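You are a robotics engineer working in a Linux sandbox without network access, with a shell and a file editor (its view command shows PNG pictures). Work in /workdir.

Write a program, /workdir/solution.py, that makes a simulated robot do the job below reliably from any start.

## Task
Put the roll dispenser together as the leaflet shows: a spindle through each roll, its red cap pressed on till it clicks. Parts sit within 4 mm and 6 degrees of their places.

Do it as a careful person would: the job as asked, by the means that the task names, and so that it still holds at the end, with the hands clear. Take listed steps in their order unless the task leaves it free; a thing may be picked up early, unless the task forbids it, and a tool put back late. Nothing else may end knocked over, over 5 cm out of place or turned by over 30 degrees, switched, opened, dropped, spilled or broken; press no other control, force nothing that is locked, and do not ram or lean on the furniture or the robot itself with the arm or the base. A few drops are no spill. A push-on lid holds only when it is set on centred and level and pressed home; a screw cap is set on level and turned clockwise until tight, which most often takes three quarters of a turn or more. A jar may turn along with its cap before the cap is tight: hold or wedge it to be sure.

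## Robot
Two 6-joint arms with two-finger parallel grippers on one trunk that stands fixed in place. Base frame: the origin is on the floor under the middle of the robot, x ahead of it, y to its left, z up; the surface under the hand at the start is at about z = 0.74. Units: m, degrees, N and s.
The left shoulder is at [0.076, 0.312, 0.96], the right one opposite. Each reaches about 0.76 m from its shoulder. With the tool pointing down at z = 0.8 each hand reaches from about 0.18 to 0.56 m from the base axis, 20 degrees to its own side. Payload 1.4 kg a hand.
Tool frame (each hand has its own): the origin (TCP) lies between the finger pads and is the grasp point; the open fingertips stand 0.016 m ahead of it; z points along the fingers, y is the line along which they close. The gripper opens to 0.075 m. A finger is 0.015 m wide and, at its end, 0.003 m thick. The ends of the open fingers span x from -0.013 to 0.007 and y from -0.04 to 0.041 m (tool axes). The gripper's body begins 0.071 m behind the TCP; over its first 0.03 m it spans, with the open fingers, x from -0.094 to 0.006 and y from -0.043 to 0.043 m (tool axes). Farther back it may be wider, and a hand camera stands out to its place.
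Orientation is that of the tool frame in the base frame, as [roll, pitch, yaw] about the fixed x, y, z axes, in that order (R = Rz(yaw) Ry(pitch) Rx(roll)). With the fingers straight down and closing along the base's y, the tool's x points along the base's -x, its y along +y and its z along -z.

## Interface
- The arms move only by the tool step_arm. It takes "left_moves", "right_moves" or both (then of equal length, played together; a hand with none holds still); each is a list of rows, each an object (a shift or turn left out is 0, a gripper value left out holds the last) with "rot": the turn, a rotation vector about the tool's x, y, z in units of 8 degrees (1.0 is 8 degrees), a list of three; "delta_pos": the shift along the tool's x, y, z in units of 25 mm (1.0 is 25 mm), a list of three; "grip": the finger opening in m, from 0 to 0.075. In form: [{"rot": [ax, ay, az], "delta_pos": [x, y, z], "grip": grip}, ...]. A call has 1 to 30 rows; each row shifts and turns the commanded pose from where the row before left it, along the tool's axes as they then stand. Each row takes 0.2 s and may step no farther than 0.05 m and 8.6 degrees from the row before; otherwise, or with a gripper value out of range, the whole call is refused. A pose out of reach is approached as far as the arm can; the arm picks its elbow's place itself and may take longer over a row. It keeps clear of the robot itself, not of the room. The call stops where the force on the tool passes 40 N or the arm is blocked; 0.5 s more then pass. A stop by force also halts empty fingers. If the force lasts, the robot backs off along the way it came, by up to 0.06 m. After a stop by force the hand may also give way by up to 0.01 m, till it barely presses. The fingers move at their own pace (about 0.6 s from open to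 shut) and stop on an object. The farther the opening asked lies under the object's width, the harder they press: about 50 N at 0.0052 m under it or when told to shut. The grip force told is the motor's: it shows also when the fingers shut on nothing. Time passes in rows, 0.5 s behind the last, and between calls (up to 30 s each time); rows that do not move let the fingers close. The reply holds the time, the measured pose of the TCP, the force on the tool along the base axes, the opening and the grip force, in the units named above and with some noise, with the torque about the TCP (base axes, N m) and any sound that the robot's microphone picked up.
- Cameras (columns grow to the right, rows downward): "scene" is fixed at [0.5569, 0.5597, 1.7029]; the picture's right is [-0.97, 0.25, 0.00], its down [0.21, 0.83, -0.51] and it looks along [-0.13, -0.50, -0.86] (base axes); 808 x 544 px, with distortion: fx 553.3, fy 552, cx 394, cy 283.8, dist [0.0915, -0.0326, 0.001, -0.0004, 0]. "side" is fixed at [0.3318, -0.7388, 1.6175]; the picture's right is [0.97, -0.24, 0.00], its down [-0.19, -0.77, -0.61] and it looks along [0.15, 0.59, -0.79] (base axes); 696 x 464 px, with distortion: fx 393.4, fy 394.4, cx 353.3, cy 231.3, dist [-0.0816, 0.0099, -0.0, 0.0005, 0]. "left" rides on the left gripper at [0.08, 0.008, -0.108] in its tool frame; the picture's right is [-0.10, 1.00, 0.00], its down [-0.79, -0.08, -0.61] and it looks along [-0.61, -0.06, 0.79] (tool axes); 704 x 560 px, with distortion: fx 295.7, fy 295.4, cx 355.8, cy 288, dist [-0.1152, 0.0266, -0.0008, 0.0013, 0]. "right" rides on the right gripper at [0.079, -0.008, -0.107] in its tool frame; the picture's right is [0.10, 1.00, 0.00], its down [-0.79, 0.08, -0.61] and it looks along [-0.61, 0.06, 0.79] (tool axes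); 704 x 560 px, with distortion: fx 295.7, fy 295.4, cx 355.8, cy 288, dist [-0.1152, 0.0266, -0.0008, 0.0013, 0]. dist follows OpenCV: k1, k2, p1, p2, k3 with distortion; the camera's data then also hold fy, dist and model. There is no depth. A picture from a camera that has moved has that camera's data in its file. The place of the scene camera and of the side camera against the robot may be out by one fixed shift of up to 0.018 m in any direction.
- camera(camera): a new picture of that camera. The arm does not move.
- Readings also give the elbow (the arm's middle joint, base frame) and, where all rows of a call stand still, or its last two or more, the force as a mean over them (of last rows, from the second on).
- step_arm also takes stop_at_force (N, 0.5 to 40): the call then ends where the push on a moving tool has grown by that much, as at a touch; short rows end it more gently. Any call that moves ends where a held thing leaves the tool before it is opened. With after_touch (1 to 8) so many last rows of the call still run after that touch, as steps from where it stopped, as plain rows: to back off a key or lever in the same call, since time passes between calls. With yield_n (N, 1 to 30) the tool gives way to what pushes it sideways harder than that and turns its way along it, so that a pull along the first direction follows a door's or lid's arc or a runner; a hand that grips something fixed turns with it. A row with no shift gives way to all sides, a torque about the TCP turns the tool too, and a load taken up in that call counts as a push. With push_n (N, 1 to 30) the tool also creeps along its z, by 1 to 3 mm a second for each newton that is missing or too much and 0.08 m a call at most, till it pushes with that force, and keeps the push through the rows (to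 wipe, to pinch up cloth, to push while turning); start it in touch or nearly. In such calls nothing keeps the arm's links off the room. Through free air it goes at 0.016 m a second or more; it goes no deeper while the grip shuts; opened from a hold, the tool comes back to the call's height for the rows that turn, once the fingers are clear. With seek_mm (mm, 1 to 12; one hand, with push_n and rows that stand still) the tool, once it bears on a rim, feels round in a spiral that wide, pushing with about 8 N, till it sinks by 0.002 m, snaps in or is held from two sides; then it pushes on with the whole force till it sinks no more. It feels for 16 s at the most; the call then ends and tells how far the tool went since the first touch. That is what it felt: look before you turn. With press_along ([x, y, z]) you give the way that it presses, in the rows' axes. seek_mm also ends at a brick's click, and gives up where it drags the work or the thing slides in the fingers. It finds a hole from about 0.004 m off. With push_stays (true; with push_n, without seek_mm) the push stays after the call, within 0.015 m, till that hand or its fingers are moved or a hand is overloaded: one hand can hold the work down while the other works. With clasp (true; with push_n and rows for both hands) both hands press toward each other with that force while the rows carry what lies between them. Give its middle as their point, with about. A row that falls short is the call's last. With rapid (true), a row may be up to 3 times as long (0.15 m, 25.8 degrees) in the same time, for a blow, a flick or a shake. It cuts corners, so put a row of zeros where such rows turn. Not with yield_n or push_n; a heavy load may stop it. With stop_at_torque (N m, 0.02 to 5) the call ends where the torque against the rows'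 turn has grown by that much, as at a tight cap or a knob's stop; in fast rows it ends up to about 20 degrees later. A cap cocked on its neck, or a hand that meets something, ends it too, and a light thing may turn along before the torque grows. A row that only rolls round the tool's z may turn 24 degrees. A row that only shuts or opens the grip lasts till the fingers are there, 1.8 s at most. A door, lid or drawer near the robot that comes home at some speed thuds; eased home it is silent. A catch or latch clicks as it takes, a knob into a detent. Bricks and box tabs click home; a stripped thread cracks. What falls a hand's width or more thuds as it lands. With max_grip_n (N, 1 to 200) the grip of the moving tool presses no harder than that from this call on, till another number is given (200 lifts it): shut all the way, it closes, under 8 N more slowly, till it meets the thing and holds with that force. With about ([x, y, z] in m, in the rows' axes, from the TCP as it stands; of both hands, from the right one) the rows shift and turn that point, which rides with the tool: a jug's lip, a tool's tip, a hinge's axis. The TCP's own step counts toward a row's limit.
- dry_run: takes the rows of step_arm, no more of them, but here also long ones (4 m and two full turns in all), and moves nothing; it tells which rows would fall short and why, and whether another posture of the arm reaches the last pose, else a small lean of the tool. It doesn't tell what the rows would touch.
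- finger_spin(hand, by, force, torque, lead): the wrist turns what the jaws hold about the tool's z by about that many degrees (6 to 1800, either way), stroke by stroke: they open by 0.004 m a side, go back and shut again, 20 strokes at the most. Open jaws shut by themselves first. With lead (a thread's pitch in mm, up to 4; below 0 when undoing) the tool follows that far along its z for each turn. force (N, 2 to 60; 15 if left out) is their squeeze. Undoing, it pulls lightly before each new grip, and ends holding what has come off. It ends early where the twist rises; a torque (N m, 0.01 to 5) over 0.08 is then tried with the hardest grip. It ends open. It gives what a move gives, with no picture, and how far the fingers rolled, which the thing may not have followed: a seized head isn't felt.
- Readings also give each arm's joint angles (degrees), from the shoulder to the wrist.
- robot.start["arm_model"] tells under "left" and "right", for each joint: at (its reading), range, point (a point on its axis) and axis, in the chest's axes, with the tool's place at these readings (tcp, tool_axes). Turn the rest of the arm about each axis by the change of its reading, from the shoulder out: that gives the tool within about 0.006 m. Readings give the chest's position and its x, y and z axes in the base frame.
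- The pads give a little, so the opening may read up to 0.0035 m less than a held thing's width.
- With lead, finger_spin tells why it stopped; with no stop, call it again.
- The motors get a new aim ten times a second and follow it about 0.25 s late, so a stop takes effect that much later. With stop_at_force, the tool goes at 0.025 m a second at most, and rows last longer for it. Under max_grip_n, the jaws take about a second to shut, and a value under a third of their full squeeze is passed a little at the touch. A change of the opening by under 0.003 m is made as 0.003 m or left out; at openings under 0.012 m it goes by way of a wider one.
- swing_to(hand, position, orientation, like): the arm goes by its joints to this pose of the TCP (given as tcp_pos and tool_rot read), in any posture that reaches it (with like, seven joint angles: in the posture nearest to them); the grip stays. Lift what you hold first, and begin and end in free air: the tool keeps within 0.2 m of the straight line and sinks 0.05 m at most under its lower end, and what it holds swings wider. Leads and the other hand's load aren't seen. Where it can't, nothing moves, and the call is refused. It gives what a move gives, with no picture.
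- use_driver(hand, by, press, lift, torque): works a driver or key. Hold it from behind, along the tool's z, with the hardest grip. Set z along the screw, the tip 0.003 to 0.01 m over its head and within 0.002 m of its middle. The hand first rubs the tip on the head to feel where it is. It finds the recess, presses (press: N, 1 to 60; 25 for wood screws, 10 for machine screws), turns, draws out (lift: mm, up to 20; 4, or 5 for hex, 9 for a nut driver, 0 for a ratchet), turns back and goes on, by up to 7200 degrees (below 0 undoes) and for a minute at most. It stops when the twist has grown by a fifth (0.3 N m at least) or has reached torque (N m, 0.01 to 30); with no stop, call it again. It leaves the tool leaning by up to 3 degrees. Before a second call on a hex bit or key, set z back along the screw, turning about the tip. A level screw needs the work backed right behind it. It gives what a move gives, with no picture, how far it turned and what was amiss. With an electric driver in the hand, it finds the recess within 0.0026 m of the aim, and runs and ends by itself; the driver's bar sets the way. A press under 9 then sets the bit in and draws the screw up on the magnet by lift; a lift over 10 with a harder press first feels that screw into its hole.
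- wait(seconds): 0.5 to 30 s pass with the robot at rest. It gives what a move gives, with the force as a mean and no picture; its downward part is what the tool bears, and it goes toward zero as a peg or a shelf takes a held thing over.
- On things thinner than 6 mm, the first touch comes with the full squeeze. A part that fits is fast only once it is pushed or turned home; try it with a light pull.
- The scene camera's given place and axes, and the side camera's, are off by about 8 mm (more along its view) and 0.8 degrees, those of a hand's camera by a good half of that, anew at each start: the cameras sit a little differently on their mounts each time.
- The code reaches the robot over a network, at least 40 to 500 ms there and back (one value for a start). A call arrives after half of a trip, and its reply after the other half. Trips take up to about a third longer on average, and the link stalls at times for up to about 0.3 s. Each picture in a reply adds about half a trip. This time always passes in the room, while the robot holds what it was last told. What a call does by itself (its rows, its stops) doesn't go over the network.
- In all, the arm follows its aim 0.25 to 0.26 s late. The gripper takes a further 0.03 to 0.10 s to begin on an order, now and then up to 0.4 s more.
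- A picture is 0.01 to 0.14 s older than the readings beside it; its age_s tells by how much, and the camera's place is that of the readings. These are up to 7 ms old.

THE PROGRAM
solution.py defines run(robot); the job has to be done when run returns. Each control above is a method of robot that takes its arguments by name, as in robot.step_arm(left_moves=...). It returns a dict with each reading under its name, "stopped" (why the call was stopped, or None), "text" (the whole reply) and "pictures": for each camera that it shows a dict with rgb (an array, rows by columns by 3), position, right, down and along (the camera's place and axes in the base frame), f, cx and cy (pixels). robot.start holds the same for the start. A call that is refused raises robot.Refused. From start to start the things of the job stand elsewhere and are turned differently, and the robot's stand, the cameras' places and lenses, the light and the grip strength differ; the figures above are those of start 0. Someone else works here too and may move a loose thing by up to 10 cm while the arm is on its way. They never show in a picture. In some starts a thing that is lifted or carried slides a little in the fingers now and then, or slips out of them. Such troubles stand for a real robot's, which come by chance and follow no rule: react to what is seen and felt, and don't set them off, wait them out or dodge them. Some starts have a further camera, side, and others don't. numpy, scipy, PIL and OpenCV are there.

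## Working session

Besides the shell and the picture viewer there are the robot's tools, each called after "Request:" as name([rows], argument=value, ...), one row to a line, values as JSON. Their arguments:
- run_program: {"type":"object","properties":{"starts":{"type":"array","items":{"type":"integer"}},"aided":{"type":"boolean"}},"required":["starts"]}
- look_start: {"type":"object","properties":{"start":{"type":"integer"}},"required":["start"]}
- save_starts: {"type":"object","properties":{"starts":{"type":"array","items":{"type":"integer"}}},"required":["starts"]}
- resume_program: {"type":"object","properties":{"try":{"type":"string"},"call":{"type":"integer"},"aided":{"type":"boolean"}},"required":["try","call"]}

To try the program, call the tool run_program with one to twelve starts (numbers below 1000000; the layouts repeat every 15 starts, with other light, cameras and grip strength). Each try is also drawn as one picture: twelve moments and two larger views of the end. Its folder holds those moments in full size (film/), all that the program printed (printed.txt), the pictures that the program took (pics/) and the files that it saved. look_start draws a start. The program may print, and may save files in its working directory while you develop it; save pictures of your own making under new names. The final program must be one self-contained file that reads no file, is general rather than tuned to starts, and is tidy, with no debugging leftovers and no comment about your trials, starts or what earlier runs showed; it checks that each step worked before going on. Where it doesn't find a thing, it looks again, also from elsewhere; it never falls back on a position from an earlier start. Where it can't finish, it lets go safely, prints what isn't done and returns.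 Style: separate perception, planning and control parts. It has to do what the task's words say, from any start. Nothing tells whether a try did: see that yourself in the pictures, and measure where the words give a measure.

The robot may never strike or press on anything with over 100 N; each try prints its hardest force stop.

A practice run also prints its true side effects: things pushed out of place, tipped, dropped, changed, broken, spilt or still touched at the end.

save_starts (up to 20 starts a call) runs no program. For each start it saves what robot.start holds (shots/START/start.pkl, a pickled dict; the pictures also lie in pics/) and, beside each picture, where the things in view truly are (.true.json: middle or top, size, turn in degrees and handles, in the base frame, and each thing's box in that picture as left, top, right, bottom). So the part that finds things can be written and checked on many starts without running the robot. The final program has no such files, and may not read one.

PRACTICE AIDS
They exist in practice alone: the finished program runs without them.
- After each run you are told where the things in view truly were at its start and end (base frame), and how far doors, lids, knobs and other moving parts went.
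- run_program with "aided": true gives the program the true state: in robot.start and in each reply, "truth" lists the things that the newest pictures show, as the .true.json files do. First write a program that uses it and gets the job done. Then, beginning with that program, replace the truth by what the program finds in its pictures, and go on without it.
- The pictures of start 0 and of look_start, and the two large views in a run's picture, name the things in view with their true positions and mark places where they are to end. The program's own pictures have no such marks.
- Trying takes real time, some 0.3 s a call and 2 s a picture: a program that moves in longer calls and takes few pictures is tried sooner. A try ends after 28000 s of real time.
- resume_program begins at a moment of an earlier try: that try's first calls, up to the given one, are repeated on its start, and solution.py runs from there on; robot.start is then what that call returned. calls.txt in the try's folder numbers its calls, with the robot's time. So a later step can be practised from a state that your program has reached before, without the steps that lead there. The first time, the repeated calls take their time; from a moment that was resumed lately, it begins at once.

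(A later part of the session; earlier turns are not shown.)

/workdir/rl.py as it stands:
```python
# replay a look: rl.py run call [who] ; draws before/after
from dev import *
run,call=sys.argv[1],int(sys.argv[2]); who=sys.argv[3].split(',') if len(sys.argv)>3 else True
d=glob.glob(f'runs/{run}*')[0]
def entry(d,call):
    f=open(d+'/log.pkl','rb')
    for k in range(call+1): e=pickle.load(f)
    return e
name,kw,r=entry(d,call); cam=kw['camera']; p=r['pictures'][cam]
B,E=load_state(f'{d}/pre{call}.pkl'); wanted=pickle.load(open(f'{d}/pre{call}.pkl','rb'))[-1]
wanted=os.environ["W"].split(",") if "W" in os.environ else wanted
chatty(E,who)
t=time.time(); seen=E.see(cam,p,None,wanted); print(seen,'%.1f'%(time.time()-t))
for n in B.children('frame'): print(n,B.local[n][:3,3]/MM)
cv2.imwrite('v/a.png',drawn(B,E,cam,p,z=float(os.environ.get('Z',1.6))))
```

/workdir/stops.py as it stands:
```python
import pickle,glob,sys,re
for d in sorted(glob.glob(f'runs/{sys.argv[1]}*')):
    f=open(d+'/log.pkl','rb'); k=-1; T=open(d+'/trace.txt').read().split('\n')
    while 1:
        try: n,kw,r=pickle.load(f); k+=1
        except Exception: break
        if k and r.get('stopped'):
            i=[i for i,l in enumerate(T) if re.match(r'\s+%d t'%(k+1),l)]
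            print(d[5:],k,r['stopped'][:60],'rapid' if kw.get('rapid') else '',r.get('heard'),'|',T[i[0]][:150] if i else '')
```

Request:
run_program(starts=[171,178,165,184,189,190,191,192,193,194,195,196], aided=true)

```text
start 171: the program ran to its end; ended at 578 s after 415 calls; force stops 0; side effects: none; picture: runs/042_start171/film.png
truly, at the start (base frame, m): dispenser frame middle [0.53, 0.171, 0.769], turned -94.0 degrees; baking paper refill middle [0.519, 0.413, 0.762], turned -86.0 degrees; cling film refill middle [0.676, 0.454, 0.762], turned -53.0 degrees; food bag refill middle [0.32, 0.315, 0.762], turned 86.0 degrees; spindle middle [0.401, -0.125, 0.761], turned 8.0 degrees; spindle middle [0.461, -0.117, 0.761], turned 8.0 degrees; spindle middle [0.52, -0.109, 0.761], turned 8.0 degrees; guide bar middle [0.643, -0.167, 0.751], turned -91.0 degrees; end cap middle [0.321, 0.555, 0.754], turned -22.0 degrees; end cap middle [0.321, 0.619, 0.754], turned 15.0 degrees; end cap middle [0.5, 0.619, 0.754], turned 30.0 degrees; foil sample middle [0.298, -0.599, 0.751], turned -2.0 degrees; paper sample middle [0.473, -0.604, 0.751], turned 3.0 degrees; spindle rest middle [0.459, -0.106, 0.752], turned -82.0 degrees; sample box inner wall middle [0.388, -0.719, 0.741], turned to -0.0 degrees (shut 90.0, open 0.0); sample box wall top middle [0.388, -0.75, 0.741], turned to -0.0 degrees (shut 90.0, open 0.0)
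truly, at the end (base frame, m): dispenser frame middle [0.327, 0.219, 0.769], turned -76.0 degrees; baking paper refill middle [0.285, 0.21, 0.776], turned -76.0 degrees; cling film refill middle [0.343, 0.223, 0.776], turned 104.0 degrees; food bag refill middle [0.401, 0.238, 0.776], turned -76.0 degrees; spindle middle [0.286, 0.204, 0.776], turned 14.0 degrees; spindle middle [0.403, 0.233, 0.776], turned 14.0 degrees; spindle middle [0.344, 0.219, 0.776], turned 14.0 degrees; guide bar middle [0.241, 0.197, 0.765], turned -76.0 degrees; end cap middle [0.312, 0.346, 0.776], turned 14.0 degrees; end cap middle [0.371, 0.36, 0.776], turned 14.0 degrees; end cap middle [0.254, 0.331, 0.776], turned 14.0 degrees; foil sample middle [0.298, -0.599, 0.751], turned -2.0 degrees; paper sample middle [0.473, -0.604, 0.751], turned 3.0 degrees; sample box inner wall middle [0.388, -0.719, 0.741], turned to -0.0 degrees (shut 90.0, open 0.0); sample box wall top middle [0.388, -0.75, 0.741], turned to -0.0 degrees (shut 90.0, open 0.0); sample box right front ear middle [0.251, -0.782, 0.741], turned to -0.0 degrees (shut 90.0, open 0.0)
truly, parts that move: sample box inner wall turns from 90 (shut) to 0 (open) degrees: -0 at the start, -0 to -0 on the way, -0 at the end; sample box wall top turns from 90 (shut) to 0 (open) degrees: -0 at the start, -0 to -0 on the way, -0 at the end; sample box right front ear turns from 90 (shut) to 0 (open) degrees: -0 at the start, -0 to -0 on the way, -0 at the end
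Setback Trouble('the right hand did not get hold of the bar') call 368
The dispenser is put together.

start 178: the program ran to its end; ended at 539 s after 346 calls; force stops 0; side effects: none; picture: runs/042_start178/film.png
truly, at the start (base frame, m): dispenser frame middle [0.57, 0.047, 0.769], turned -91.0 degrees; baking paper refill middle [0.576, 0.29, 0.762], turned -94.0 degrees; cling film refill middle [0.656, 0.28, 0.762], turned -84.0 degrees; food bag refill middle [0.39, 0.283, 0.762], turned -6.0 degrees; spindle middle [0.392, -0.279, 0.761], turned 26.0 degrees; spindle middle [0.446, -0.254, 0.761], turned 26.0 degrees; spindle middle [0.501, -0.228, 0.761], turned 26.0 degrees; guide bar middle [0.67, -0.483, 0.751], turned -2.0 degrees; end cap middle [0.478, 0.421, 0.754], turned 9.0 degrees; end cap middle [0.514, 0.507, 0.754], turned -2.0 degrees; end cap middle [0.44, 0.347, 0.754], turned -19.0 degrees; spindle rest middle [0.441, -0.244, 0.752], turned -64.0 degrees
truly, at the end (base frame, m): dispenser frame middle [0.395, 0.097, 0.769], turned -79.0 degrees; baking paper refill middle [0.352, 0.09, 0.776], turned 101.0 degrees; cling film refill middle [0.411, 0.102, 0.776], turned 101.0 degrees; food bag refill middle [0.47, 0.113, 0.776], turned -79.0 degrees; spindle middle [0.47, 0.108, 0.776], turned 11.0 degrees; spindle middle [0.353, 0.084, 0.776], turned 11.0 degrees; spindle middle [0.411, 0.096, 0.776], turned 11.0 degrees; guide bar middle [0.308, 0.08, 0.765], turned 101.0 degrees; end cap middle [0.445, 0.236, 0.776], turned 11.0 degrees; end cap middle [0.385, 0.224, 0.776], turned 11.0 degrees; end cap middle [0.327, 0.213, 0.776], turned 11.0 degrees; spindle rest middle [0.442, -0.244, 0.752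], turned -64.0 degrees; foil sample middle [0.348, -0.749, 0.751], turned -2.0 degrees
truly, parts that move: sample box inner wall turns from 90 (shut) to 0 (open) degrees: -0 at the start, -0 to -0 on the way, -0 at the end
The dispenser is put together.

start 165: the program ran to its end; ended at 657 s after 485 calls; force stops 0; side effects: none; picture: runs/042_start165/film.png
truly, at the start (base frame, m): dispenser frame middle [0.329, 0.037, 0.769], turned -177.0 degrees; baking paper refill middle [0.369, 0.314, 0.762], turned -93.0 degrees; cling film refill middle [0.723, 0.286, 0.762], turned 14.0 degrees; food bag refill middle [0.569, -0.042, 0.762], turned 27.0 degrees; spindle middle [0.414, -0.312, 0.761], turned 3.0 degrees; spindle middle [0.474, -0.309, 0.761], turned 3.0 degrees; spindle middle [0.534, -0.306, 0.761], turned 3.0 degrees; guide bar middle [0.509, -0.533, 0.751], turned 171.0 degrees; end cap middle [0.521, 0.275, 0.754], turned 19.0 degrees; end cap middle [0.437, 0.347, 0.754], turned -22.0 degrees; end cap middle [0.567, 0.385, 0.754], turned -16.0 degrees; spindle rest middle [0.473, -0.298, 0.752], turned -87.0 degrees; foil sample middle [0.298, -0.799, 0.751], turned -2.0 degrees
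truly, at the end (base frame, m): dispenser frame middle [0.364, 0.059, 0.769], turned -76.0 degrees; baking paper refill middle [0.322, 0.047, 0.776], turned 104.0 degrees; cling film refill middle [0.38, 0.061, 0.776], turned -76.0 degrees; food bag refill middle [0.437, 0.077, 0.776], turned -76.0 degrees; spindle middle [0.323, 0.044, 0.776], turned 14.0 degrees; spindle middle [0.381, 0.059, 0.776], turned 14.0 degrees; spindle middle [0.439, 0.073, 0.776], turned 14.0 degrees; guide bar middle [0.278, 0.038, 0.765], turned -76.0 degrees; end cap middle [0.349, 0.186, 0.776], turned 14.0 degrees; end cap middle [0.407, 0.2, 0.776], turned 14.0 degrees; end cap middle [0.291, 0.171, 0.776], turned 14.0 degrees; spindle rest middle [0.473, -0.298, 0.752], turned -87.0 degrees; foil sample middle [0.298, -0.799, 0.751], turned -2.0 degrees
truly, parts that move: sample box inner wall turns from 90 (shut) to 0 (open) degrees: -0 at the start, -0 to -0 on the way, -0 at the end
Setback Trouble('the spindle does not go through its roll') call 229
The dispenser is put together.

start 184: the program ran to its end; ended at 636 s after 372 calls; force stops 0; side effects: none; picture: runs/042_start184/film.png
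truly, at the start (base frame, m): dispenser frame middle [0.493, -0.258, 0.769], turned -93.0 degrees; baking paper refill middle [0.507, -0.023, 0.762], turned -89.0 degrees; cling film refill middle [0.711, 0.067, 0.762], turned -25.0 degrees; food bag refill middle [0.256, -0.202, 0.762], turned -96.0 degrees; spindle middle [0.441, -0.524, 0.761], turned -4.0 degrees; spindle middle [0.501, -0.528, 0.761], turned -4.0 degrees; spindle middle [0.561, -0.532, 0.761], turned -4.0 degrees; guide bar middle [0.291, -0.575, 0.751], turned -58.0 degrees; end cap middle [0.324, 0.133, 0.754], turned 26.0 degrees; end cap middle [0.359, 0.228, 0.754], turned 25.0 degrees; end cap middle [0.458, 0.16, 0.754], turned 2.0 degrees; spindle rest middle [0.501, -0.517, 0.752], turned -94.0 degrees
truly, at the end (base frame, m): dispenser frame middle [0.35, -0.235, 0.769], turned -114.0 degrees; baking paper refill middle [0.31, -0.219, 0.776], turned -114.0 degrees; cling film refill middle [0.365, -0.241, 0.776], turned -114.0 degrees; food bag refill middle [0.419, -0.266, 0.776], turned -114.0 degrees; spindle middle [0.417, -0.27, 0.776], turned -24.0 degrees; spindle middle [0.363, -0.245, 0.776], turned -24.0 degrees; spindle middle [0.308, -0.221, 0.776], turned -24.0 degrees; guide bar middle [0.269, -0.199, 0.765], turned 66.0 degrees; end cap middle [0.471, -0.15, 0.776], turned 156.0 degrees; end cap middle [0.361, -0.101, 0.776], turned -24.0 degrees; end cap middle [0.416, -0.126, 0.776], turned -24.0 degrees; red label screen middle [0.407, 0.525, 0.746], turned -85.0 degrees; yellow label screen middle [0.492, 0.547, 0.746], turned -93.0 degrees; spindle rest middle [0.502, -0.517, 0.752], turned -94.0 degrees
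Setback Trouble('the green roll is no longer in the right hand') call 24
The dispenser is put together.

start 189: the program ran to its end; ended at 583 s after 413 calls; force stops 0; side effects: none; picture: runs/042_start189/film.png
truly, at the start (base frame, m): dispenser frame middle [0.503, 0.091, 0.769], turned -80.0 degrees; baking paper refill middle [0.57, 0.525, 0.762], turned -92.0 degrees; cling film refill middle [0.647, 0.355, 0.762], turned -95.0 degrees; food bag refill middle [0.327, 0.338, 0.762], turned 147.0 degrees; spindle middle [0.514, -0.192, 0.761], turned -2.0 degrees; spindle middle [0.574, -0.194, 0.761], turned -2.0 degrees; spindle middle [0.634, -0.196, 0.761], turned -2.0 degrees; guide bar middle [0.474, -0.378, 0.751], turned 168.0 degrees; end cap middle [0.469, 0.365, 0.754], turned 0.0 degrees; end cap middle [0.51, 0.578, 0.754], turned -19.0 degrees; end cap middle [0.508, 0.444, 0.754], turned 32.0 degrees; foil sample middle [0.298, -0.699, 0.751], turned -2.0 degrees; paper sample middle [0.473, -0.704, 0.751], turned 3.0 degrees; spindle rest middle [0.574, -0.183, 0.752], turned -92.0 degrees
truly, at the end (base frame, m): dispenser frame middle [0.397, 0.122, 0.769], turned -98.0 degrees; baking paper refill middle [0.354, 0.13, 0.776], turned 82.0 degrees; cling film refill middle [0.413, 0.122, 0.776], turned 83.0 degrees; food bag refill middle [0.471, 0.113, 0.776], turned -98.0 degrees; spindle middle [0.472, 0.108, 0.776], turned -8.0 degrees; spindle middle [0.412, 0.116, 0.776], turned -8.0 degrees; spindle middle [0.353, 0.124, 0.776], turned -8.0 degrees; guide bar middle [0.309, 0.134, 0.765], turned -98.0 degrees; end cap middle [0.489, 0.238, 0.776], turned -8.0 degrees; end cap middle [0.371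, 0.254, 0.776], turned 172.0 degrees; end cap middle [0.43, 0.246, 0.776], turned -8.0 degrees; foil sample middle [0.298, -0.699, 0.751], turned -2.0 degrees; paper sample middle [0.473, -0.704, 0.751], turned 3.0 degrees; spindle rest middle [0.574, -0.183, 0.752], turned -92.0 degrees
The dispenser is put together.

start 190: the program ran to its end; ended at 682 s after 447 calls; force stops 0; side effects: none; picture: runs/042_start190/film.png
truly, at the start (base frame, m): dispenser frame middle [0.453, 0.291, 0.769], turned -1.0 degrees; baking paper refill middle [0.514, 0.548, 0.762], turned -84.0 degrees; cling film refill middle [0.685, 0.565, 0.762], turned 178.0 degrees; food bag refill middle [0.371, 0.569, 0.762], turned 38.0 degrees; spindle middle [0.331, 0.006, 0.761], turned -15.0 degrees; spindle middle [0.389, -0.01, 0.761], turned -15.0 degrees; spindle middle [0.447, -0.025, 0.761], turned -15.0 degrees; guide bar middle [0.616, -0.249, 0.751], turned -17.0 degrees; end cap middle [0.331, 0.69, 0.754], turned 30.0 degrees; end cap middle [0.521, 0.765, 0.754], turned -18.0 degrees; end cap middle [0.597, 0.634, 0.754], turned -19.0 degrees; spindle rest middle [0.391, 0.001, 0.752], turned -105.0 degrees
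truly, at the end (base frame, m): dispenser frame middle [0.353, 0.34, 0.769], turned -91.0 degrees; baking paper refill middle [0.309, 0.342, 0.776], turned 90.0 degrees; cling film refill middle [0.369, 0.341, 0.776], turned -91.0 degrees; food bag refill middle [0.43, 0.341, 0.776], turned -91.0 degrees; spindle middle [0.309, 0.336, 0.776], turned 0.0 degrees; spindle middle [0.369, 0.336, 0.776], turned 179.0 degrees; spindle middle [0.429, 0.335, 0.776], turned 180.0 degrees; guide bar middle [0.264, 0.342, 0.765], turned 89.0 degrees; end cap middle [0.43, 0.466, 0.776], turned 0.0 degrees; end cap middle [0.31, 0.467, 0.776], turned 0.0 degrees; end cap middle [0.37, 0.467, 0.776], turned -1.0 degrees; foil sample middle [0.298, -0.499, 0.751], turned -2.0 degrees; paper sample middle [0.473, -0.504, 0.751], turned 3.0 degrees; sample box inner wall middle [0.388, -0.619, 0.741], turned to -0.0 degrees (shut 90.0, open 0.0); sample box wall top middle [0.388, -0.65, 0.741], turned to -0.0 degrees (shut 90.0, open 0.0); sample box right front ear middle [0.251, -0.682, 0.741], turned to -0.0 degrees (shut 90.0, open 0.0)
truly, parts that move: sample box inner wall turns from 90 (shut) to 0 (open) degrees: -0 at the start, -0 to -0 on the way, -0 at the end; sample box right front ear turns from 90 (shut) to 0 (open) degrees: -0 at the start, -0 to -0 on the way, -0 at the end; sample box wall top turns from 90 (shut) to 0 (open) degrees: -0 at the start, -0 to -0 on the way, -0 at the end; sample box front wall turns from 90 (shut) to 0 (open) degrees: -0 at the start, -0 to -0 on the way, -0 at the end; sample box left front ear turns from 90 (shut) to 0 (open) degrees: -0 at the start, -0 to -0 on the way, -0 at the end
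Setback Trouble('the bar is no longer in the left hand') call 377
The dispenser is put together.

start 191: the program ran to its end; ended at 543 s after 371 calls; force stops 0; side effects: none; picture: runs/042_start191/film.png
truly, at the start (base frame, m): dispenser frame middle [0.528, -0.159, 0.769], turned -87.0 degrees; baking paper refill middle [0.482, 0.08, 0.762], turned -84.0 degrees; cling film refill middle [0.633, 0.162, 0.762], turned 90.0 degrees; food bag refill middle [0.335, -0.189, 0.762], turned 77.0 degrees; spindle middle [0.506, -0.433, 0.761], turned 3.0 degrees; spindle middle [0.566, -0.43, 0.761], turned 3.0 degrees; spindle middle [0.626, -0.427, 0.761], turned 3.0 degrees; guide bar middle [0.6, -0.674, 0.751], turned 161.0 degrees; end cap middle [0.375, 0.197, 0.754], turned -29.0 degrees; end cap middle [0.39, 0.294, 0.754], turned 37.0 degrees; end cap middle [0.384, 0.1, 0.754], turned 1.0 degrees; red label screen middle [0.457, 0.625, 0.746], turned -85.0 degrees; yellow label screen middle [0.542, 0.647, 0.746], turned -93.0 degrees; spindle rest middle [0.565, -0.419, 0.752], turned -87.0 degrees
truly, at the end (base frame, m): dispenser frame middle [0.325, -0.195, 0.769], turned -100.0 degrees; baking paper refill middle [0.282, -0.188, 0.776], turned -100.0 degrees; cling film refill middle [0.341, -0.197, 0.776], turned 80.0 degrees; food bag refill middle [0.401, -0.207, 0.776], turned -100.0 degrees; spindle middle [0.399, -0.212, 0.776], turned -10.0 degrees; spindle middle [0.34, -0.202, 0.776], turned -10.0 degrees; spindle middle [0.281, -0.191, 0.776], turned -10.0 degrees; guide bar middle [0.237, -0.179, 0.765], turned -100.0 degrees; end cap middle [0.422, -0.083, 0.776], turned -10.0 degrees; end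 cap middle [0.304, -0.062, 0.776], turned -10.0 degrees; end cap middle [0.364, -0.073, 0.776], turned -10.0 degrees; red label screen middle [0.457, 0.625, 0.746], turned -85.0 degrees; spindle rest middle [0.566, -0.419, 0.752], turned -87.0 degrees; yellow label screen middle [0.542, 0.647, 0.746], turned -93.0 degrees
The dispenser is put together.

start 192: the program ran to its end; ended at 562 s after 385 calls; force stops 0; side effects: none; picture: runs/042_start192/film.png
truly, at the start (base frame, m): dispenser frame middle [0.576, 0.028, 0.769], turned -95.0 degrees; baking paper refill middle [0.384, 0.378, 0.762], turned 0.0 degrees; cling film refill middle [0.682, 0.309, 0.762], turned 104.0 degrees; food bag refill middle [0.378, 0.253, 0.762], turned -143.0 degrees; spindle middle [0.447, -0.279, 0.761], turned 17.0 degrees; spindle middle [0.504, -0.261, 0.761], turned 17.0 degrees; spindle middle [0.562, -0.243, 0.761], turned 17.0 degrees; guide bar middle [0.5, -0.525, 0.751], turned 24.0 degrees; end cap middle [0.404, 0.445, 0.754], turned -14.0 degrees; end cap middle [0.564, 0.512, 0.754], turned 15.0 degrees; end cap middle [0.528, 0.459, 0.754], turned 32.0 degrees; spindle rest middle [0.501, -0.251, 0.752], turned -73.0 degrees; foil sample middle [0.348, -0.749, 0.751], turned -2.0 degrees
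truly, at the end (base frame, m): dispenser frame middle [0.472, 0.087, 0.769], turned -71.0 degrees; baking paper refill middle [0.431, 0.073, 0.776], turned -71.0 degrees; cling film refill middle [0.488, 0.091, 0.776], turned -71.0 degrees; food bag refill middle [0.544, 0.113, 0.776], turned 109.0 degrees; spindle middle [0.432, 0.069, 0.776], turned -161.0 degrees; spindle middle [0.489, 0.088, 0.776], turned -161.0 degrees; spindle middle [0.545, 0.107, 0.776], turned -161.0 degrees; guide bar middle [0.388, 0.059, 0.765], turned 109.0 degrees; end cap middle [0.503, 0.231, 0.776], turned 19.0 degrees; end cap middle [0.39, 0.193, 0.776], turned 19.0 degrees; end cap middle [0.446, 0.212, 0.776], turned 19.0 degrees; spindle rest middle [0.501, -0.25, 0.752], turned -72.0 degrees; foil sample middle [0.348, -0.749, 0.751], turned -2.0 degrees
truly, parts that move: sample box inner wall turns from 90 (shut) to 0 (open) degrees: -0 at the start, -0 to -0 on the way, -0 at the end; sample box wall top turns from 90 (shut) to 0 (open) degrees: -0 at the start, -0 to -0 on the way, -0 at the end
The dispenser is put together.

start 193: the program ran to its end; ended at 584 s after 395 calls; force stops 0; side effects: none; picture: runs/042_start193/film.png
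truly, at the start (base frame, m): dispenser frame middle [0.57, 0.047, 0.769], turned -91.0 degrees; baking paper refill middle [0.576, 0.29, 0.762], turned -94.0 degrees; cling film refill middle [0.656, 0.28, 0.762], turned -84.0 degrees; food bag refill middle [0.39, 0.283, 0.762], turned -6.0 degrees; spindle middle [0.392, -0.279, 0.761], turned 26.0 degrees; spindle middle [0.446, -0.254, 0.761], turned 26.0 degrees; spindle middle [0.501, -0.228, 0.761], turned 26.0 degrees; guide bar middle [0.67, -0.483, 0.751], turned -2.0 degrees; end cap middle [0.478, 0.421, 0.754], turned 9.0 degrees; end cap middle [0.514, 0.507, 0.754], turned -2.0 degrees; end cap middle [0.44, 0.347, 0.754], turned -19.0 degrees; spindle rest middle [0.441, -0.244, 0.752], turned -64.0 degrees
truly, at the end (base frame, m): dispenser frame middle [0.384, 0.094, 0.769], turned -78.0 degrees; baking paper refill middle [0.341, 0.087, 0.776], turned 101.0 degrees; cling film refill middle [0.4, 0.098, 0.776], turned -78.0 degrees; food bag refill middle [0.457, 0.109, 0.776], turned -78.0 degrees; spindle middle [0.46, 0.106, 0.776], turned 12.0 degrees; spindle middle [0.342, 0.082, 0.776], turned 12.0 degrees; spindle middle [0.401, 0.094, 0.776], turned 12.0 degrees; guide bar middle [0.297, 0.077, 0.765], turned 102.0 degrees; end cap middle [0.433, 0.234, 0.776], turned 12.0 degrees; end cap middle [0.375, 0.222, 0.776], turned 12.0 degrees; end cap middle [0.316, 0.21, 0.776], turned 12.0 degrees; spindle rest middle [0.441, -0.244, 0.752], turned -64.0 degrees; foil sample middle [0.348, -0.749, 0.751], turned -2.0 degrees
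truly, parts that move: sample box inner wall turns from 90 (shut) to 0 (open) degrees: -0 at the start, -0 to -0 on the way, -0 at the end
Setback Trouble('the green roll is no longer in the left hand') call 41
Setback Trouble('the white roll is no longer in the left hand') call 76
Setback Trouble('the white roll is no longer in the left hand') call 94
The dispenser is put together.

start 194: the program ran to its end; ended at 614 s after 445 calls; force stops 0; side effects: none; picture: runs/042_start194/film.png
truly, at the start (base frame, m): dispenser frame middle [0.553, -0.21, 0.769], turned -97.0 degrees; baking paper refill middle [0.493, 0.047, 0.762], turned -107.0 degrees; cling film refill middle [0.694, 0.127, 0.762], turned -113.0 degrees; food bag refill middle [0.34, -0.191, 0.762], turned -67.0 degrees; spindle middle [0.41, -0.535, 0.761], turned 30.0 degrees; spindle middle [0.462, -0.504, 0.761], turned 30.0 degrees; spindle middle [0.514, -0.474, 0.761], turned 30.0 degrees; guide bar middle [0.525, -0.737, 0.751], turned 20.0 degrees; end cap middle [0.427, 0.182, 0.754], turned 27.0 degrees; end cap middle [0.484, 0.297, 0.754], turned 29.0 degrees; end cap middle [0.397, 0.096, 0.754], turned -15.0 degrees; red label screen middle [0.457, 0.575, 0.746], turned -85.0 degrees; spindle rest middle [0.456, -0.495, 0.752], turned -60.0 degrees; yellow label screen middle [0.542, 0.597, 0.746], turned -93.0 degrees
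truly, at the end (base frame, m): dispenser frame middle [0.337, -0.158, 0.769], turned -72.0 degrees; baking paper refill middle [0.295, -0.171, 0.776], turned 107.0 degrees; cling film refill middle [0.352, -0.153, 0.776], turned 108.0 degrees; food bag refill middle [0.409, -0.134, 0.776], turned 108.0 degrees; spindle middle [0.297, -0.175, 0.776], turned 18.0 degrees; spindle middle [0.354, -0.157, 0.776], turned 18.0 degrees; spindle middle [0.41, -0.138, 0.776], turned -162.0 degrees; guide bar middle [0.253, -0.185, 0.765], turned -72.0 degrees; end cap middle [0.37, -0.014, 0.776], turned 19.0 degrees; end cap middle [0.257, -0.051, 0.776], turned 18.0 degrees; end cap middle [0.313, -0.032, 0.776], turned 18.0 degrees; spindle rest middle [0.456, -0.495, 0.752], turned -60.0 degrees; red label screen middle [0.457, 0.575, 0.746], turned -85.0 degrees; yellow label screen middle [0.542, 0.597, 0.746], turned -93.0 degrees
truly, parts that move: sample box inner wall turns from 90 (shut) to 0 (open) degrees: -0 at the start, -0 to -0 on the way, -0 at the end
The dispenser is put together.

start 195: the program ran to its end; ended at 615 s after 396 calls; force stops 0; side effects: none; picture: runs/042_start195/film.png
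truly, at the start (base frame, m): dispenser frame middle [0.329, 0.037, 0.769], turned -177.0 degrees; baking paper refill middle [0.369, 0.314, 0.762], turned -93.0 degrees; cling film refill middle [0.723, 0.286, 0.762], turned 14.0 degrees; food bag refill middle [0.569, -0.042, 0.762], turned 27.0 degrees; spindle middle [0.414, -0.312, 0.761], turned 3.0 degrees; spindle middle [0.474, -0.309, 0.761], turned 3.0 degrees; spindle middle [0.534, -0.306, 0.761], turned 3.0 degrees; guide bar middle [0.509, -0.533, 0.751], turned 171.0 degrees; end cap middle [0.521, 0.275, 0.754], turned 19.0 degrees; end cap middle [0.437, 0.347, 0.754], turned -22.0 degrees; end cap middle [0.567, 0.385, 0.754], turned -16.0 degrees; spindle rest middle [0.473, -0.298, 0.752], turned -87.0 degrees; foil sample middle [0.298, -0.799, 0.751], turned -2.0 degrees; red label screen middle [0.457, 0.775, 0.746], turned -85.0 degrees
truly, at the end (base frame, m): dispenser frame middle [0.393, 0.033, 0.769], turned -85.0 degrees; baking paper refill middle [0.35, 0.029, 0.776], turned 95.0 degrees; cling film refill middle [0.41, 0.036, 0.776], turned -85.0 degrees; food bag refill middle [0.47, 0.041, 0.776], turned 95.0 degrees; spindle middle [0.349, 0.025, 0.776], turned 5.0 degrees; spindle middle [0.47, 0.036, 0.776], turned 5.0 degrees; spindle middle [0.409, 0.031, 0.776], turned 5.0 degrees; guide bar middle [0.305, 0.026, 0.765], turned -85.0 degrees; end cap middle [0.397, 0.161, 0.776], turned 5.0 degrees; end cap middle [0.337, 0.156, 0.776], turned 5.0 degrees; end cap middle [0.458, 0.167, 0.776], turned 5.0 degrees; spindle rest middle [0.473, -0.298, 0.752], turned -87.0 degrees; foil sample middle [0.298, -0.799, 0.751], turned -2.0 degrees
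truly, parts that move: sample box inner wall turns from 90 (shut) to 0 (open) degrees: -0 at the start, -0 to -0 on the way, -0 at the end; sample box wall top turns from 90 (shut) to 0 (open) degrees: -0 at the start, -0 to -0 on the way, -0 at the end
The dispenser is put together.

start 196: the program ran to its end; ended at 580 s after 383 calls; force stops 0; side effects: none; picture: runs/042_start196/film.png
truly, at the start (base frame, m): dispenser frame middle [0.512, 0.25, 0.769], turned -85.0 degrees; baking paper refill middle [0.25, 0.682, 0.762], turned -90.0 degrees; cling film refill middle [0.271, 0.342, 0.762], turned 72.0 degrees; food bag refill middle [0.561, 0.514, 0.762], turned -73.0 degrees; spindle middle [0.299, -0.072, 0.761], turned 32.0 degrees; spindle middle [0.35, -0.04, 0.761], turned 32.0 degrees; spindle middle [0.401, -0.008, 0.761], turned 32.0 degrees; guide bar middle [0.511, -0.253, 0.751], turned -14.0 degrees; end cap middle [0.378, 0.642, 0.754], turned 11.0 degrees; end cap middle [0.5, 0.701, 0.754], turned -4.0 degrees; end cap middle [0.444, 0.674, 0.754], turned -19.0 degrees; foil sample middle [0.248, -0.549, 0.751], turned -2.0 degrees; paper sample middle [0.423, -0.554, 0.751], turned 3.0 degrees; spindle rest middle [0.344, -0.031, 0.752], turned -58.0 degrees; sample box inner wall middle [0.338, -0.669, 0.741], turned to -0.0 degrees (shut 90.0, open 0.0); sample box wall top middle [0.338, -0.7, 0.741], turned to -0.0 degrees (shut 90.0, open 0.0)
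truly, at the end (base frame, m): dispenser frame middle [0.47, 0.302, 0.769], turned -109.0 degrees; baking paper refill middle [0.428, 0.318, 0.776], turned 71.0 degrees; cling film refill middle [0.486, 0.296, 0.776], turned -109.0 degrees; food bag refill middle [0.543, 0.279, 0.776], turned 71.0 degrees; spindle middle [0.54, 0.273, 0.776], turned 161.0 degrees; spindle middle [0.484, 0.293, 0.776], turned 161.0 degrees; spindle middle [0.428, 0.312, 0.776], turned -19.0 degrees; guide bar middle [0.386, 0.331, 0.765], turned -109.0 degrees; end cap middle [0.47, 0.436, 0.776], turned -19.0 degrees; end cap middle [0.527, 0.417, 0.776], turned -19.0 degrees; end cap middle [0.583, 0.397, 0.776], turned 161.0 degrees; foil sample middle [0.248, -0.549, 0.751], turned -2.0 degrees; paper sample middle [0.423, -0.554, 0.751], turned 3.0 degrees; sample box inner wall middle [0.338, -0.669, 0.741], turned to -0.0 degrees (shut 90.0, open 0.0); sample box wall top middle [0.338, -0.7, 0.741], turned to -0.0 degrees (shut 90.0, open 0.0); sample box front wall middle [0.338, -0.731, 0.741], turned to -0.0 degrees (shut 90.0, open 0.0)
truly, parts that move: sample box inner wall turns from 90 (shut) to 0 (open) degrees: -0 at the start, -0 to -0 on the way, -0 at the end; sample box wall top turns from 90 (shut) to 0 (open) degrees: -0 at the start, -0 to -0 on the way, -0 at the end; sample box front wall turns from 90 (shut) to 0 (open) degrees: -0 at the start, -0 to -0 on the way, -0 at the end
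The dispenser is put together.
```

```bash
cd /workdir; cp -r src old/src_s; python3 chk.py 042 | cut -c1-200; python3 stops.py 042 | tail -14 | cut -c1-200; for d in runs/042_*; do echo -n "$d: "; grep -c "lower_bar>line R n\|lower_bar>line L n" $d/trace.txt; done | paste -sd' '; grep -h "lower_bar>sink\|lower_bar>feel" runs/042_*/trace.txt | grep -o "F\[[^]]*\]" | tr -d 'F[]' | awk '{f=sqrt($1*$1+$2*$2+$3*$3); if(f>m)m=f; if(f>20)n++} END{print "max",m,"over20",n}'
```

```text
042_start165 n 10 worst 2.0 | baki 1.4,0.3 | clin 2.0,0.0 | food 0.4,-0.8 | spin 0.5,0.6 | spin 0.2,0.5 | spin 0.7,0.1 | bar -0.6,0.5 | cap 0.2,0.5 | cap 0.8,0.1 | cap 0.6,0.6
042_start171 n 10 worst 1.9 | baki -1.5,1.1 | clin 0.0,0.5 | food -0.3,0.4 | spin 0.5,0.6 | spin 1.0,1.1 | spin 0.2,0.5 | bar 0.3,0.2 | cap 0.2,0.5 | cap 1.0,1.1 | cap 0.6,0.6
042_start178 n 10 worst 1.9 | baki -1.6,0.5 | clin -1.8,0.7 | food -1.0,0.7 | spin -0.1,-0.3 | spin 0.5,0.3 | spin 0.1,-0.5 | bar -0.4,0.4 | cap 0.5,0.3 | cap 0.5,-0.9 | cap -0.1,0.1
042_start184 n 10 worst 1.9 | baki 1.7,1.0 | clin -0.6,0.1 | food 0.2,-0.4 | spin 0.7,-0.6 | spin -0.2,-0.1 | spin 0.3,-0.1 | bar 0.1,0.4 | cap 0.1,-0.1 | cap 0.1,-0.5 | cap 0.6,-0.1
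042_start189 n 10 worst 2.2 | baki -2.1,0.3 | clin -2.2,-0.1 | food -1.0,-1.5 | spin -0.2,0.2 | spin -0.1,-0.3 | spin -0.1,0.1 | bar -0.0,0.2 | cap -0.3,-0.5 | cap -0.3,0.5 | cap -0.3,0.0
042_start190 n 10 worst 1.9 | baki -1.6,-0.0 | clin -1.1,-0.0 | food -1.7,1.0 | spin 0.4,0.0 | spin -0.1,0.0 | spin 0.3,0.0 | bar -1.2,-0.0 | cap 0.3,-0.1 | cap 0.4,-0.1 | cap -0.1,-0.1
042_start191 n 10 worst 2.0 | baki 0.8,0.4 | clin -0.9,0.1 | food -1.7,0.9 | spin -0.4,-0.2 | spin 0.2,0.0 | spin -0.1,-0.0 | bar -0.1,-0.4 | cap -0.5,-0.5 | cap -0.1,-0.3 | cap 0.0,0.7
042_start192 n 10 worst 1.5 | baki 0.0,0.7 | clin 1.4,0.4 | food -1.3,0.5 | spin 0.1,0.3 | spin 0.5,0.4 | spin 0.7,-0.5 | bar -0.6,0.5 | cap 0.7,-0.1 | cap 0.2,0.6 | cap 0.3,-0.2
042_start193 n 10 worst 1.9 | baki -1.8,0.5 | clin -0.7,0.5 | food 0.0,-1.5 | spin -0.4,0.9 | spin -0.7,0.4 | spin -0.6,0.7 | bar -0.9,0.4 | cap -0.3,0.2 | cap -0.2,1.0 | cap -0.3,0.8
042_start194 n 10 worst 1.1 | baki -0.6,0.0 | clin -0.1,-0.2 | food -0.6,-0.1 | spin -0.2,0.7 | spin 0.3,0.5 | spin -0.5,-0.4 | bar -0.2,0.8 | cap 0.2,-0.2 | cap 0.5,0.9 | cap -0.3,0.1
042_start195 n 10 worst 1.9 | baki 0.1,0.8 | clin -1.4,1.2 | food -0.9,1.4 | spin -0.1,-0.5 | spin 0.1,1.0 | spin -0.5,-0.2 | bar -1.1,0.7 | cap -0.1,-0.3 | cap -0.6,-0.5 | cap -0.5,1.0
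042_start196 n 10 worst 2.1 | baki -1.5,-0.9 | clin 0.5,1.1 | food -2.0,0.5 | spin 0.6,-0.4 | spin -0.0,0.2 | spin 0.2,1.0 | bar -0.1,0.1 | cap 0.3,0.4 | cap -0.3,0.5 | cap 0.4,-0.1
042_start184 23 stopped in row 11 (right hand): the held thing left the tool  None |   24 t60 lay_down>go>travel R n15 at[308 -65 832] F[0 0 0] w0.0 lead[0 0 0 0 0 0] push0   
042_start190 376 stopped in row 5 (left hand): the held thing left the tool;   None |   377 t582 fetch>lift>line L n5 at[251 -91 825] F[ 0  1 -1] w0.0 lead[0 0 0 0 0 0] push0   
042_start193 40 stopped in row 4 (left hand): the held thing left the tool;   None |   41 t74 line_up>go>travel L n11 at[391 264 865] F[0 0 0] w0.0 lead[0 0 0 0 0 0] push0   
042_start193 75 stopped in row 4 (left hand): the held thing left the tool;   None |   76 t129 line_up>go>travel L n27 at[634 267 886] F[-2  1 -1] w0.0 lead[0 0 0 0 0 0] push0   
042_start193 93 stopped in row 6 (left hand): the held thing left the tool;   None |   94 t164 line_up>go>travel L n26 at[612 225 878] F[-2  0  0] w0.0 lead[0 0 0 0 0 0] push0   
042_start194 366 stopped in row 2 (left hand): the arm was blocked; the comma  snap |   367 t507 push_on>press>exert L n2 at[262 -42 786] F[ 2 -3 -1] w26.7 lead[0 0 0 0 0 0] push0 on frame [-126.5  -4
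042_start196 275 stopped in row 2 (right hand): the arm was blocked; the comm  snap |   276 t436 push_on>press>exert L n2 at[527 413 780] F[0 3 6] w26.8 lead[0 0 0 0 0 0] push0 on frame [-123.6   18.2
runs/042_start165: 2 runs/042_start171: 2 runs/042_start178: 2 runs/042_start184: 2 runs/042_start189: 2 runs/042_start190: 4 runs/042_start191: 2 runs/042_start192: 2 runs/042_start193: 2 runs/042_start194: 2 runs/042_start195: 2 runs/042_start196: 2
max 26.6458 over20 5
```

```bash
cd /workdir; awk '$1>=355 && $1<=372' runs/042_start171/trace.txt | cut -c1-210; echo; awk '$1>=168 && $1<=236' runs/042_start165/trace.txt | grep -v "settle>" | cut -c1-185
```

```text
  355 t496 let_go>back_off>line L n5 at[279 337 849] F[1 0 0] w41.8 lead[ 0  0  0  0  0 -1] push0   
  356 t497 fit_cap>let_go>grip R n1 at[340  79 782] F[0 0 1] w41.8 lead[0 0 0 0 1 0] push0   
  357 t499 let_go>back_off>line R n5 at[349  45 835] F[ 2  2 -1] w41.8 lead[0 0 0 1 1 1] push0   
358 LOOK left by confirm 0.9s frame:24,1,0/-1 green:25,0,0/-1 white:24,1,0/-1 brown:23,2,0/-1 c1:26,1,0/-1 c2:26,2,0/-1 c3:25,3,0/-1
  359 t503 approach>go>travel R n11 at[ 636 -233  823] F[-1  0  1] w35.7 lead[ 0  2 -3  2  0  0] push0   
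360 LOOK right by confirm 0.7s frame:23,1,1/-1 rest:20,-2,0/-1 brown:23,2,0/-1 bar:20,-4,0/0 s1:23,2,0/-1
  361 t505 close_in>descend>line R n4 at[ 650 -215  789] F[2 0 0] w35.7 lead[ 0  0 -1  0  0  0] push0   
  362 t506 close_in>descend>line R n3 at[ 653 -203  755] F[ 5  0 -2] w35.7 lead[ 0 -2  2 -2  0 -1] push0   
  363 t508 close_in>descend>line R n4 at[ 652 -216  784] F[-1  0 -2] w35.7 lead[ 0 -1  0  1  0  0] push0   
364 RETAKE right 1.0s
366 LOOK right by close_in 0.9s frame:24,2,1/-1 rest:20,-3,0/-1 bar:23,-5,0/-1 s1:23,3,0/-1
  367 t513 close_in>let_go>grip R n1 at[ 650 -216  785] F[-2  0 -1] w35.7 lead[ 0 -1  1  0  0  0] push0   
  368 t515 let_go>back_off>line R n4 at[ 634 -246  835] F[ 0  0 -2] w35.7 lead[ 0 -1  1  0  1  0] push0   
  369 t515 attempt>empty_hand>exert L n1 at[279 337 850] F[0 0 0] w41.8 lead[0 0 0 0 0 0] push0   
  370 t516 attempt>empty_hand>exert R n1 at[ 634 -246  835] F[-1  0  0] w35.7 lead[ 0 -1  1  0  1  0] push0   
  371 t519 park>retire>travel L n13 at[270 420 969] F[-1 -1 -1] w41.8 lead[ 0  0  0  0  0 -1] push0   
  372 t523 park>retire>travel R n13 at[ 272 -422  966] F[ 2 -1  1] w35.7 lead[ 0  0 -1  1  0 -1] push0   

168 LOOK left by line_up 0.6s frame:-8,5,0/1 rest:-3,5,0/0 green:-7,5,-1/1 white:-8,4,0/1 brown:-8,4,-1/1 bar:-2,4,0/1 s1:-8,4,1/1 s2:-5,6,0/-26 s3:-3,5,-1/0
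  169 t262 enter>slide>line R n4 at[ 515 -299  795] F[0 1 0] w26.6 lead[0 0 0 0 1 0] push0 on frame [125.4  75.3  43. ] [369.2  75.1  51.9]  
  170 t263 enter>slide>line R n4 at[ 511 -284  791] F[ 4 -6 -1] w26.6 lead[ 0  0  0  0  1 -1] push0 on frame [110.   72.9  38.7] [353.9  74.7  47.6]  
  171 t264 enter>slide>line R n2 at[ 512 -283  794] F[ 0 -6  0] w26.6 lead[ 0  0  0  1  2 -1] push0 on frame [110.1  73.6  29. ] [353.2  75.3  49.8]  
  172 t265 enter>slide>line R n4 at[ 513 -276  792] F[ 3 -8 -1] w27.0 lead[ 0  0  0  2  5 -1] push0 on frame [104.6  78.7  16.7] [346.7  77.9  47.7]  
  173 t267 thread>draw_out>line R n7 at[ 517 -299  826] F[ 0  0 -1] w26.6 lead[ 0 -1  0  0  0  0] push0 on frame [125.2  77.4  74.6] [369.1  76.9  82.7]  
  174 t269 watch_tip>go>travel L n5 at[354  76 938] F[ 2 -2  0] w74.7 lead[ 0  0  0  1  0 -1] push0   
178 LOOK left by line_up 1.6s frame:-8,1,0/-1 rest:-4,5,0/0 green:-7,3,-1/0 white:-8,2,0/-1 brown:-8,1,-1/0 bar:-2,4,0/1 s1:-8,1,1/-1 s2:-6,5,5/-3 s3:-3,5,-1/0
181 LOOK left by line_up 1.1s frame:-8,2,0/-1 rest:-4,5,0/0 green:-7,3,-1/0 white:-8,3,0/0 brown:-8,2,-1/0 bar:-2,4,0/1 s2:-5,8,2/-28 s3:-3,6,-1/0
  184 t279 watch_tip>go>travel L n5 at[354 -32 978] F[-1  3 -1] w74.7 lead[0 0 0 0 0 0] push0   
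185 LOOK left by line_up 1.3s frame:-8,2,0/0 rest:-3,5,0/0 green:-7,4,-1/1 white:-8,4,-1/1 brown:-8,3,-1/0 bar:-2,4,0/1 s2:-5,6,1/-22 s3:-3,5,-1/0
  187 t282 enter>slide>line R n4 at[ 520 -295  794] F[ 1 -1  0] w26.6 lead[0 0 0 0 1 0] push0 on frame [124.6  75.2  43.6] [368.4  75.5  51.2]  
  188 t284 enter>slide>line R n4 at[ 514 -278  791] F[ 4 -2  0] w26.6 lead[0 0 0 0 1 0] push0 on frame [107.6  72.6  40.3] [351.4  74.   48.8]  
  189 t285 enter>slide>line R n2 at[ 516 -277  794] F[ 2 -4  0] w26.6 lead[ 0  0  0  0  1 -1] push0 on frame [107.4  73.3  33.3] [350.8  75.6  50.8]  
  190 t286 enter>slide>line R n3 at[ 516 -275  793] F[ 3 -7  0] w27.0 lead[ 1  0  1  1  4 -2] push0 on frame [107.   73.6  17.6] [349.   76.7  48.7]  
  191 t288 thread>draw_out>line R n7 at[ 522 -293  827] F[ 0  0 -2] w27.0 lead[ 0 -1  1 -1  0  1] push0 on frame [123.3  78.7  76.4] [367.2  77.9  84. ]  
  192 t290 watch_tip>go>travel L n5 at[377  89 943] F[ 2 -2  2] w74.7 lead[ 0  0  0  1  0 -1] push0   
195 LOOK left by line_up 1.3s frame:-7,2,0/-1 rest:-3,5,0/0 green:-7,4,-1/0 white:-7,4,-1/0 brown:-8,3,-1/0 bar:-2,4,0/1 s2:-4,5,5/5 s3:-3,4,-1/0
197 LOOK left by line_up 0.9s frame:-7,3,0/-1 rest:-3,5,0/0 green:-7,4,-1/0 white:-7,4,-1/0 brown:-8,3,-1/0 bar:-2,4,0/1 s2:-6,10,3/-20 s3:-3,4,-1/0
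  200 t298 watch_tip>go>travel L n5 at[309  -1 948] F[ 0 -1  0] w74.7 lead[0 0 0 0 0 0] push0   
201 LOOK left by line_up 1.0s frame:-7,3,0/0 rest:-3,5,0/0 green:-7,5,-1/1 white:-7,4,-1/0 brown:-8,4,-1/0 s1:-8,3,1/0 s2:-5,5,0/-22 s3:-3,4,-1/0
  203 t301 enter>slide>line R n4 at[ 520 -294  795] F[-2  1  2] w27.0 lead[0 0 1 0 1 0] push0 on frame [124.9  75.   45.2] [368.8  75.3  52.3]  
  205 t303 enter>slide>line R n4 at[ 516 -278  792] F[ 4 -4 -1] w27.0 lead[0 0 0 0 1 0] push0 on frame [107.8  74.6  41.4] [351.7  74.9  49.3]  
  206 t304 enter>slide>line R n2 at[ 517 -277  794] F[ 5 -5  0] w27.0 lead[ 0  0  0  1  1 -1] push0 on frame [108.4  73.9  30.9] [351.6  76.   50.8]  
  207 t305 enter>slide>line R n3 at[ 516 -274  791] F[ 2 -8  0] w27.0 lead[ 0  0  0  1  4 -2] push0 on frame [107.5  73.6  15.4] [349.4  76.3  47.2]  
  208 t307 thread>draw_out>line R n6 at[ 522 -293  825] F[ 0  1 -2] w27.0 lead[ 0 -1  1  0  0  0] push0 on frame [124.7  78.4  75.5] [368.6  77.8  82.9]  
  209 t309 watch_tip>go>travel L n5 at[364  86 943] F[ 1 -2  1] w74.7 lead[0 0 0 0 0 0] push0   
211 LOOK left by line_up 1.1s frame:-7,3,0/0 rest:-4,4,0/0 green:-7,4,-1/1 white:-7,4,-1/1 brown:-8,3,-1/0 bar:-2,4,0/1 s1:-7,3,1/0 s2:-5,6,1/26 s3:-3,4,-1/0
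215 LOOK left by line_up 0.7s frame:-7,3,0/0 rest:-4,5,0/0 green:-7,4,-1/1 white:-8,4,-1/0 brown:-8,3,-1/0 bar:-2,4,0/1 s1:-7,3,1/0 s2:-5,6,1/-17 s3:-3,4,-1/0
  219 t318 watch_tip>go>travel L n5 at[310  -1 945] F[-1  4 -2] w74.7 lead[0 0 0 0 0 0] push0   
220 LOOK left by line_up 0.8s frame:-7,3,0/0 green:-7,5,-1/1 white:-7,4,-1/1 brown:-8,4,-1/0 s1:-7,4,1/0 s2:-5,6,1/-17 s3:-3,4,-1/0
  222 t321 enter>slide>line R n4 at[ 520 -292  794] F[-2  0  1] w27.0 lead[0 0 0 0 1 0] push0 on frame [123.8  74.3  45.7] [367.7  74.5  52.4]  
  226 t325 enter>slide>line R n4 at[ 516 -277  791] F[ 4 -3  0] w27.0 lead[ 0  0  0  0  1 -1] push0 on frame [109.   73.2  40.8] [352.8  74.8  49.6]  
  227 t326 enter>slide>line R n2 at[ 517 -277  793] F[-1 -3 -1] w27.0 lead[ 0  0  1  0  1 -1] push0 on frame [109.5  74.4  30.7] [352.6  75.3  51. ]  
  228 t327 enter>slide>line R n3 at[ 517 -274  793] F[ 5 -9  0] w27.0 lead[ 1  0  0  1  4 -2] push0 on frame [108.3  73.7  18.6] [350.3  75.9  50. ]  
  229 t329 thread>draw_out>line R n6 at[ 522 -292  827] F[ 0  0 -2] w27.0 lead[0 0 1 0 0 0] push0 on frame [124.9  77.6  77.5] [368.8  77.   85.4]  
  230 t330 attempt>empty_hand>exert L n1 at[310  -2 945] F[0 1 0] w74.7 lead[0 0 0 0 0 0] push0   
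  231 t330 attempt>empty_hand>exert R n1 at[ 522 -292  827] F[ 4  0 -2] w27.0 lead[0 0 0 0 0 0] push0 on frame [124.6  77.5  78.1] [368.5  76.9  86. ]  
  232 t333 lay_down>go>travel R n9 at[ 279 -481  811] F[ 1 -1 -1] w27.0 lead[ 0  1 -1  0  0  0] push0   
233 LOOK right by lay_down 0.3s rest:-3,5,0/0 bar:-2,4,0/1
  234 t335 empty_hand>lay_down>line R n3 at[ 281 -488  771] F[-2  3  1] w27.0 lead[0 0 0 0 0 0] push0   
  235 t336 empty_hand>lay_down>line R n2 at[ 280 -485  758] F[ 0 -1  1] w27.0 lead[0 0 0 1 0 0] push0   
  236 t336 lay_down>let_go>grip R n1 at[ 279 -485  758] F[-1  1  1] w44.0 lead[0 0 0 0 0 0] push0   
```

```bash
cd /workdir; Z=1.5 python3 rl.py 042_start165 185 "spindle 2" 2>&1 | head -8 | cut -c1-220; cp v/a.png v/b.png;  Z=1.5 python3 rl.py 042_start165 181 "spindle 2" 2>&1 | head -8| cut -c1-220; python3 -c "
import cv2,numpy as np
a,b=cv2.imread('v/a.png'),cv2.imread('v/b.png'); cv2.imwrite('v/a.png',np.hstack([a[:620,150:900],b[:620,150:900]]))"
```

```text
/workdir/rl.py:10: DeprecationWarning: Pickle, copy, and deepcopy support will be removed from itertools in Python 3.14.
  B,E=load_state(f'{d}/pre{call}.pkl'); wanted=pickle.load(open(f'{d}/pre{call}.pkl','rb'))[-1]
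    spindle 2 left sd6.0 179 m0.87 c0.99 e140 sh0.81 surp 3.3 [ 492.21 -174.99  820.82] -77
{'frame', 'spindle 3', 'rest', 'green roll', 'spindle 2', 'bar', 'brown roll', 'white roll', 'leaflet'} 1.4
green roll [-1.61 78.13 34.95]
white roll [-0.45 17.5  35.32]
brown roll [  1.12 -43.06  34.95]
spindle 1 [  4.07 -43.48  36.7 ]
/workdir/rl.py:10: DeprecationWarning: Pickle, copy, and deepcopy support will be removed from itertools in Python 3.14.
  B,E=load_state(f'{d}/pre{call}.pkl'); wanted=pickle.load(open(f'{d}/pre{call}.pkl','rb'))[-1]
    spindle 2 left sd11.2 180 m0.81 c1.00 e123 sh0.83 surp 2.8 [ 488.07 -168.83  822.68] -77
{'frame', 'rest', 'green roll', 'bar', 'brown roll', 'white roll', 'spindle 2', 'spindle 3'} 1.3
green roll [-1.1  78.16 35.1 ]
white roll [ 0.07 17.33 35.45]
brown roll [  2.   -43.05  34.95]
spindle 1 [  4.27 -43.48  36.72]
```

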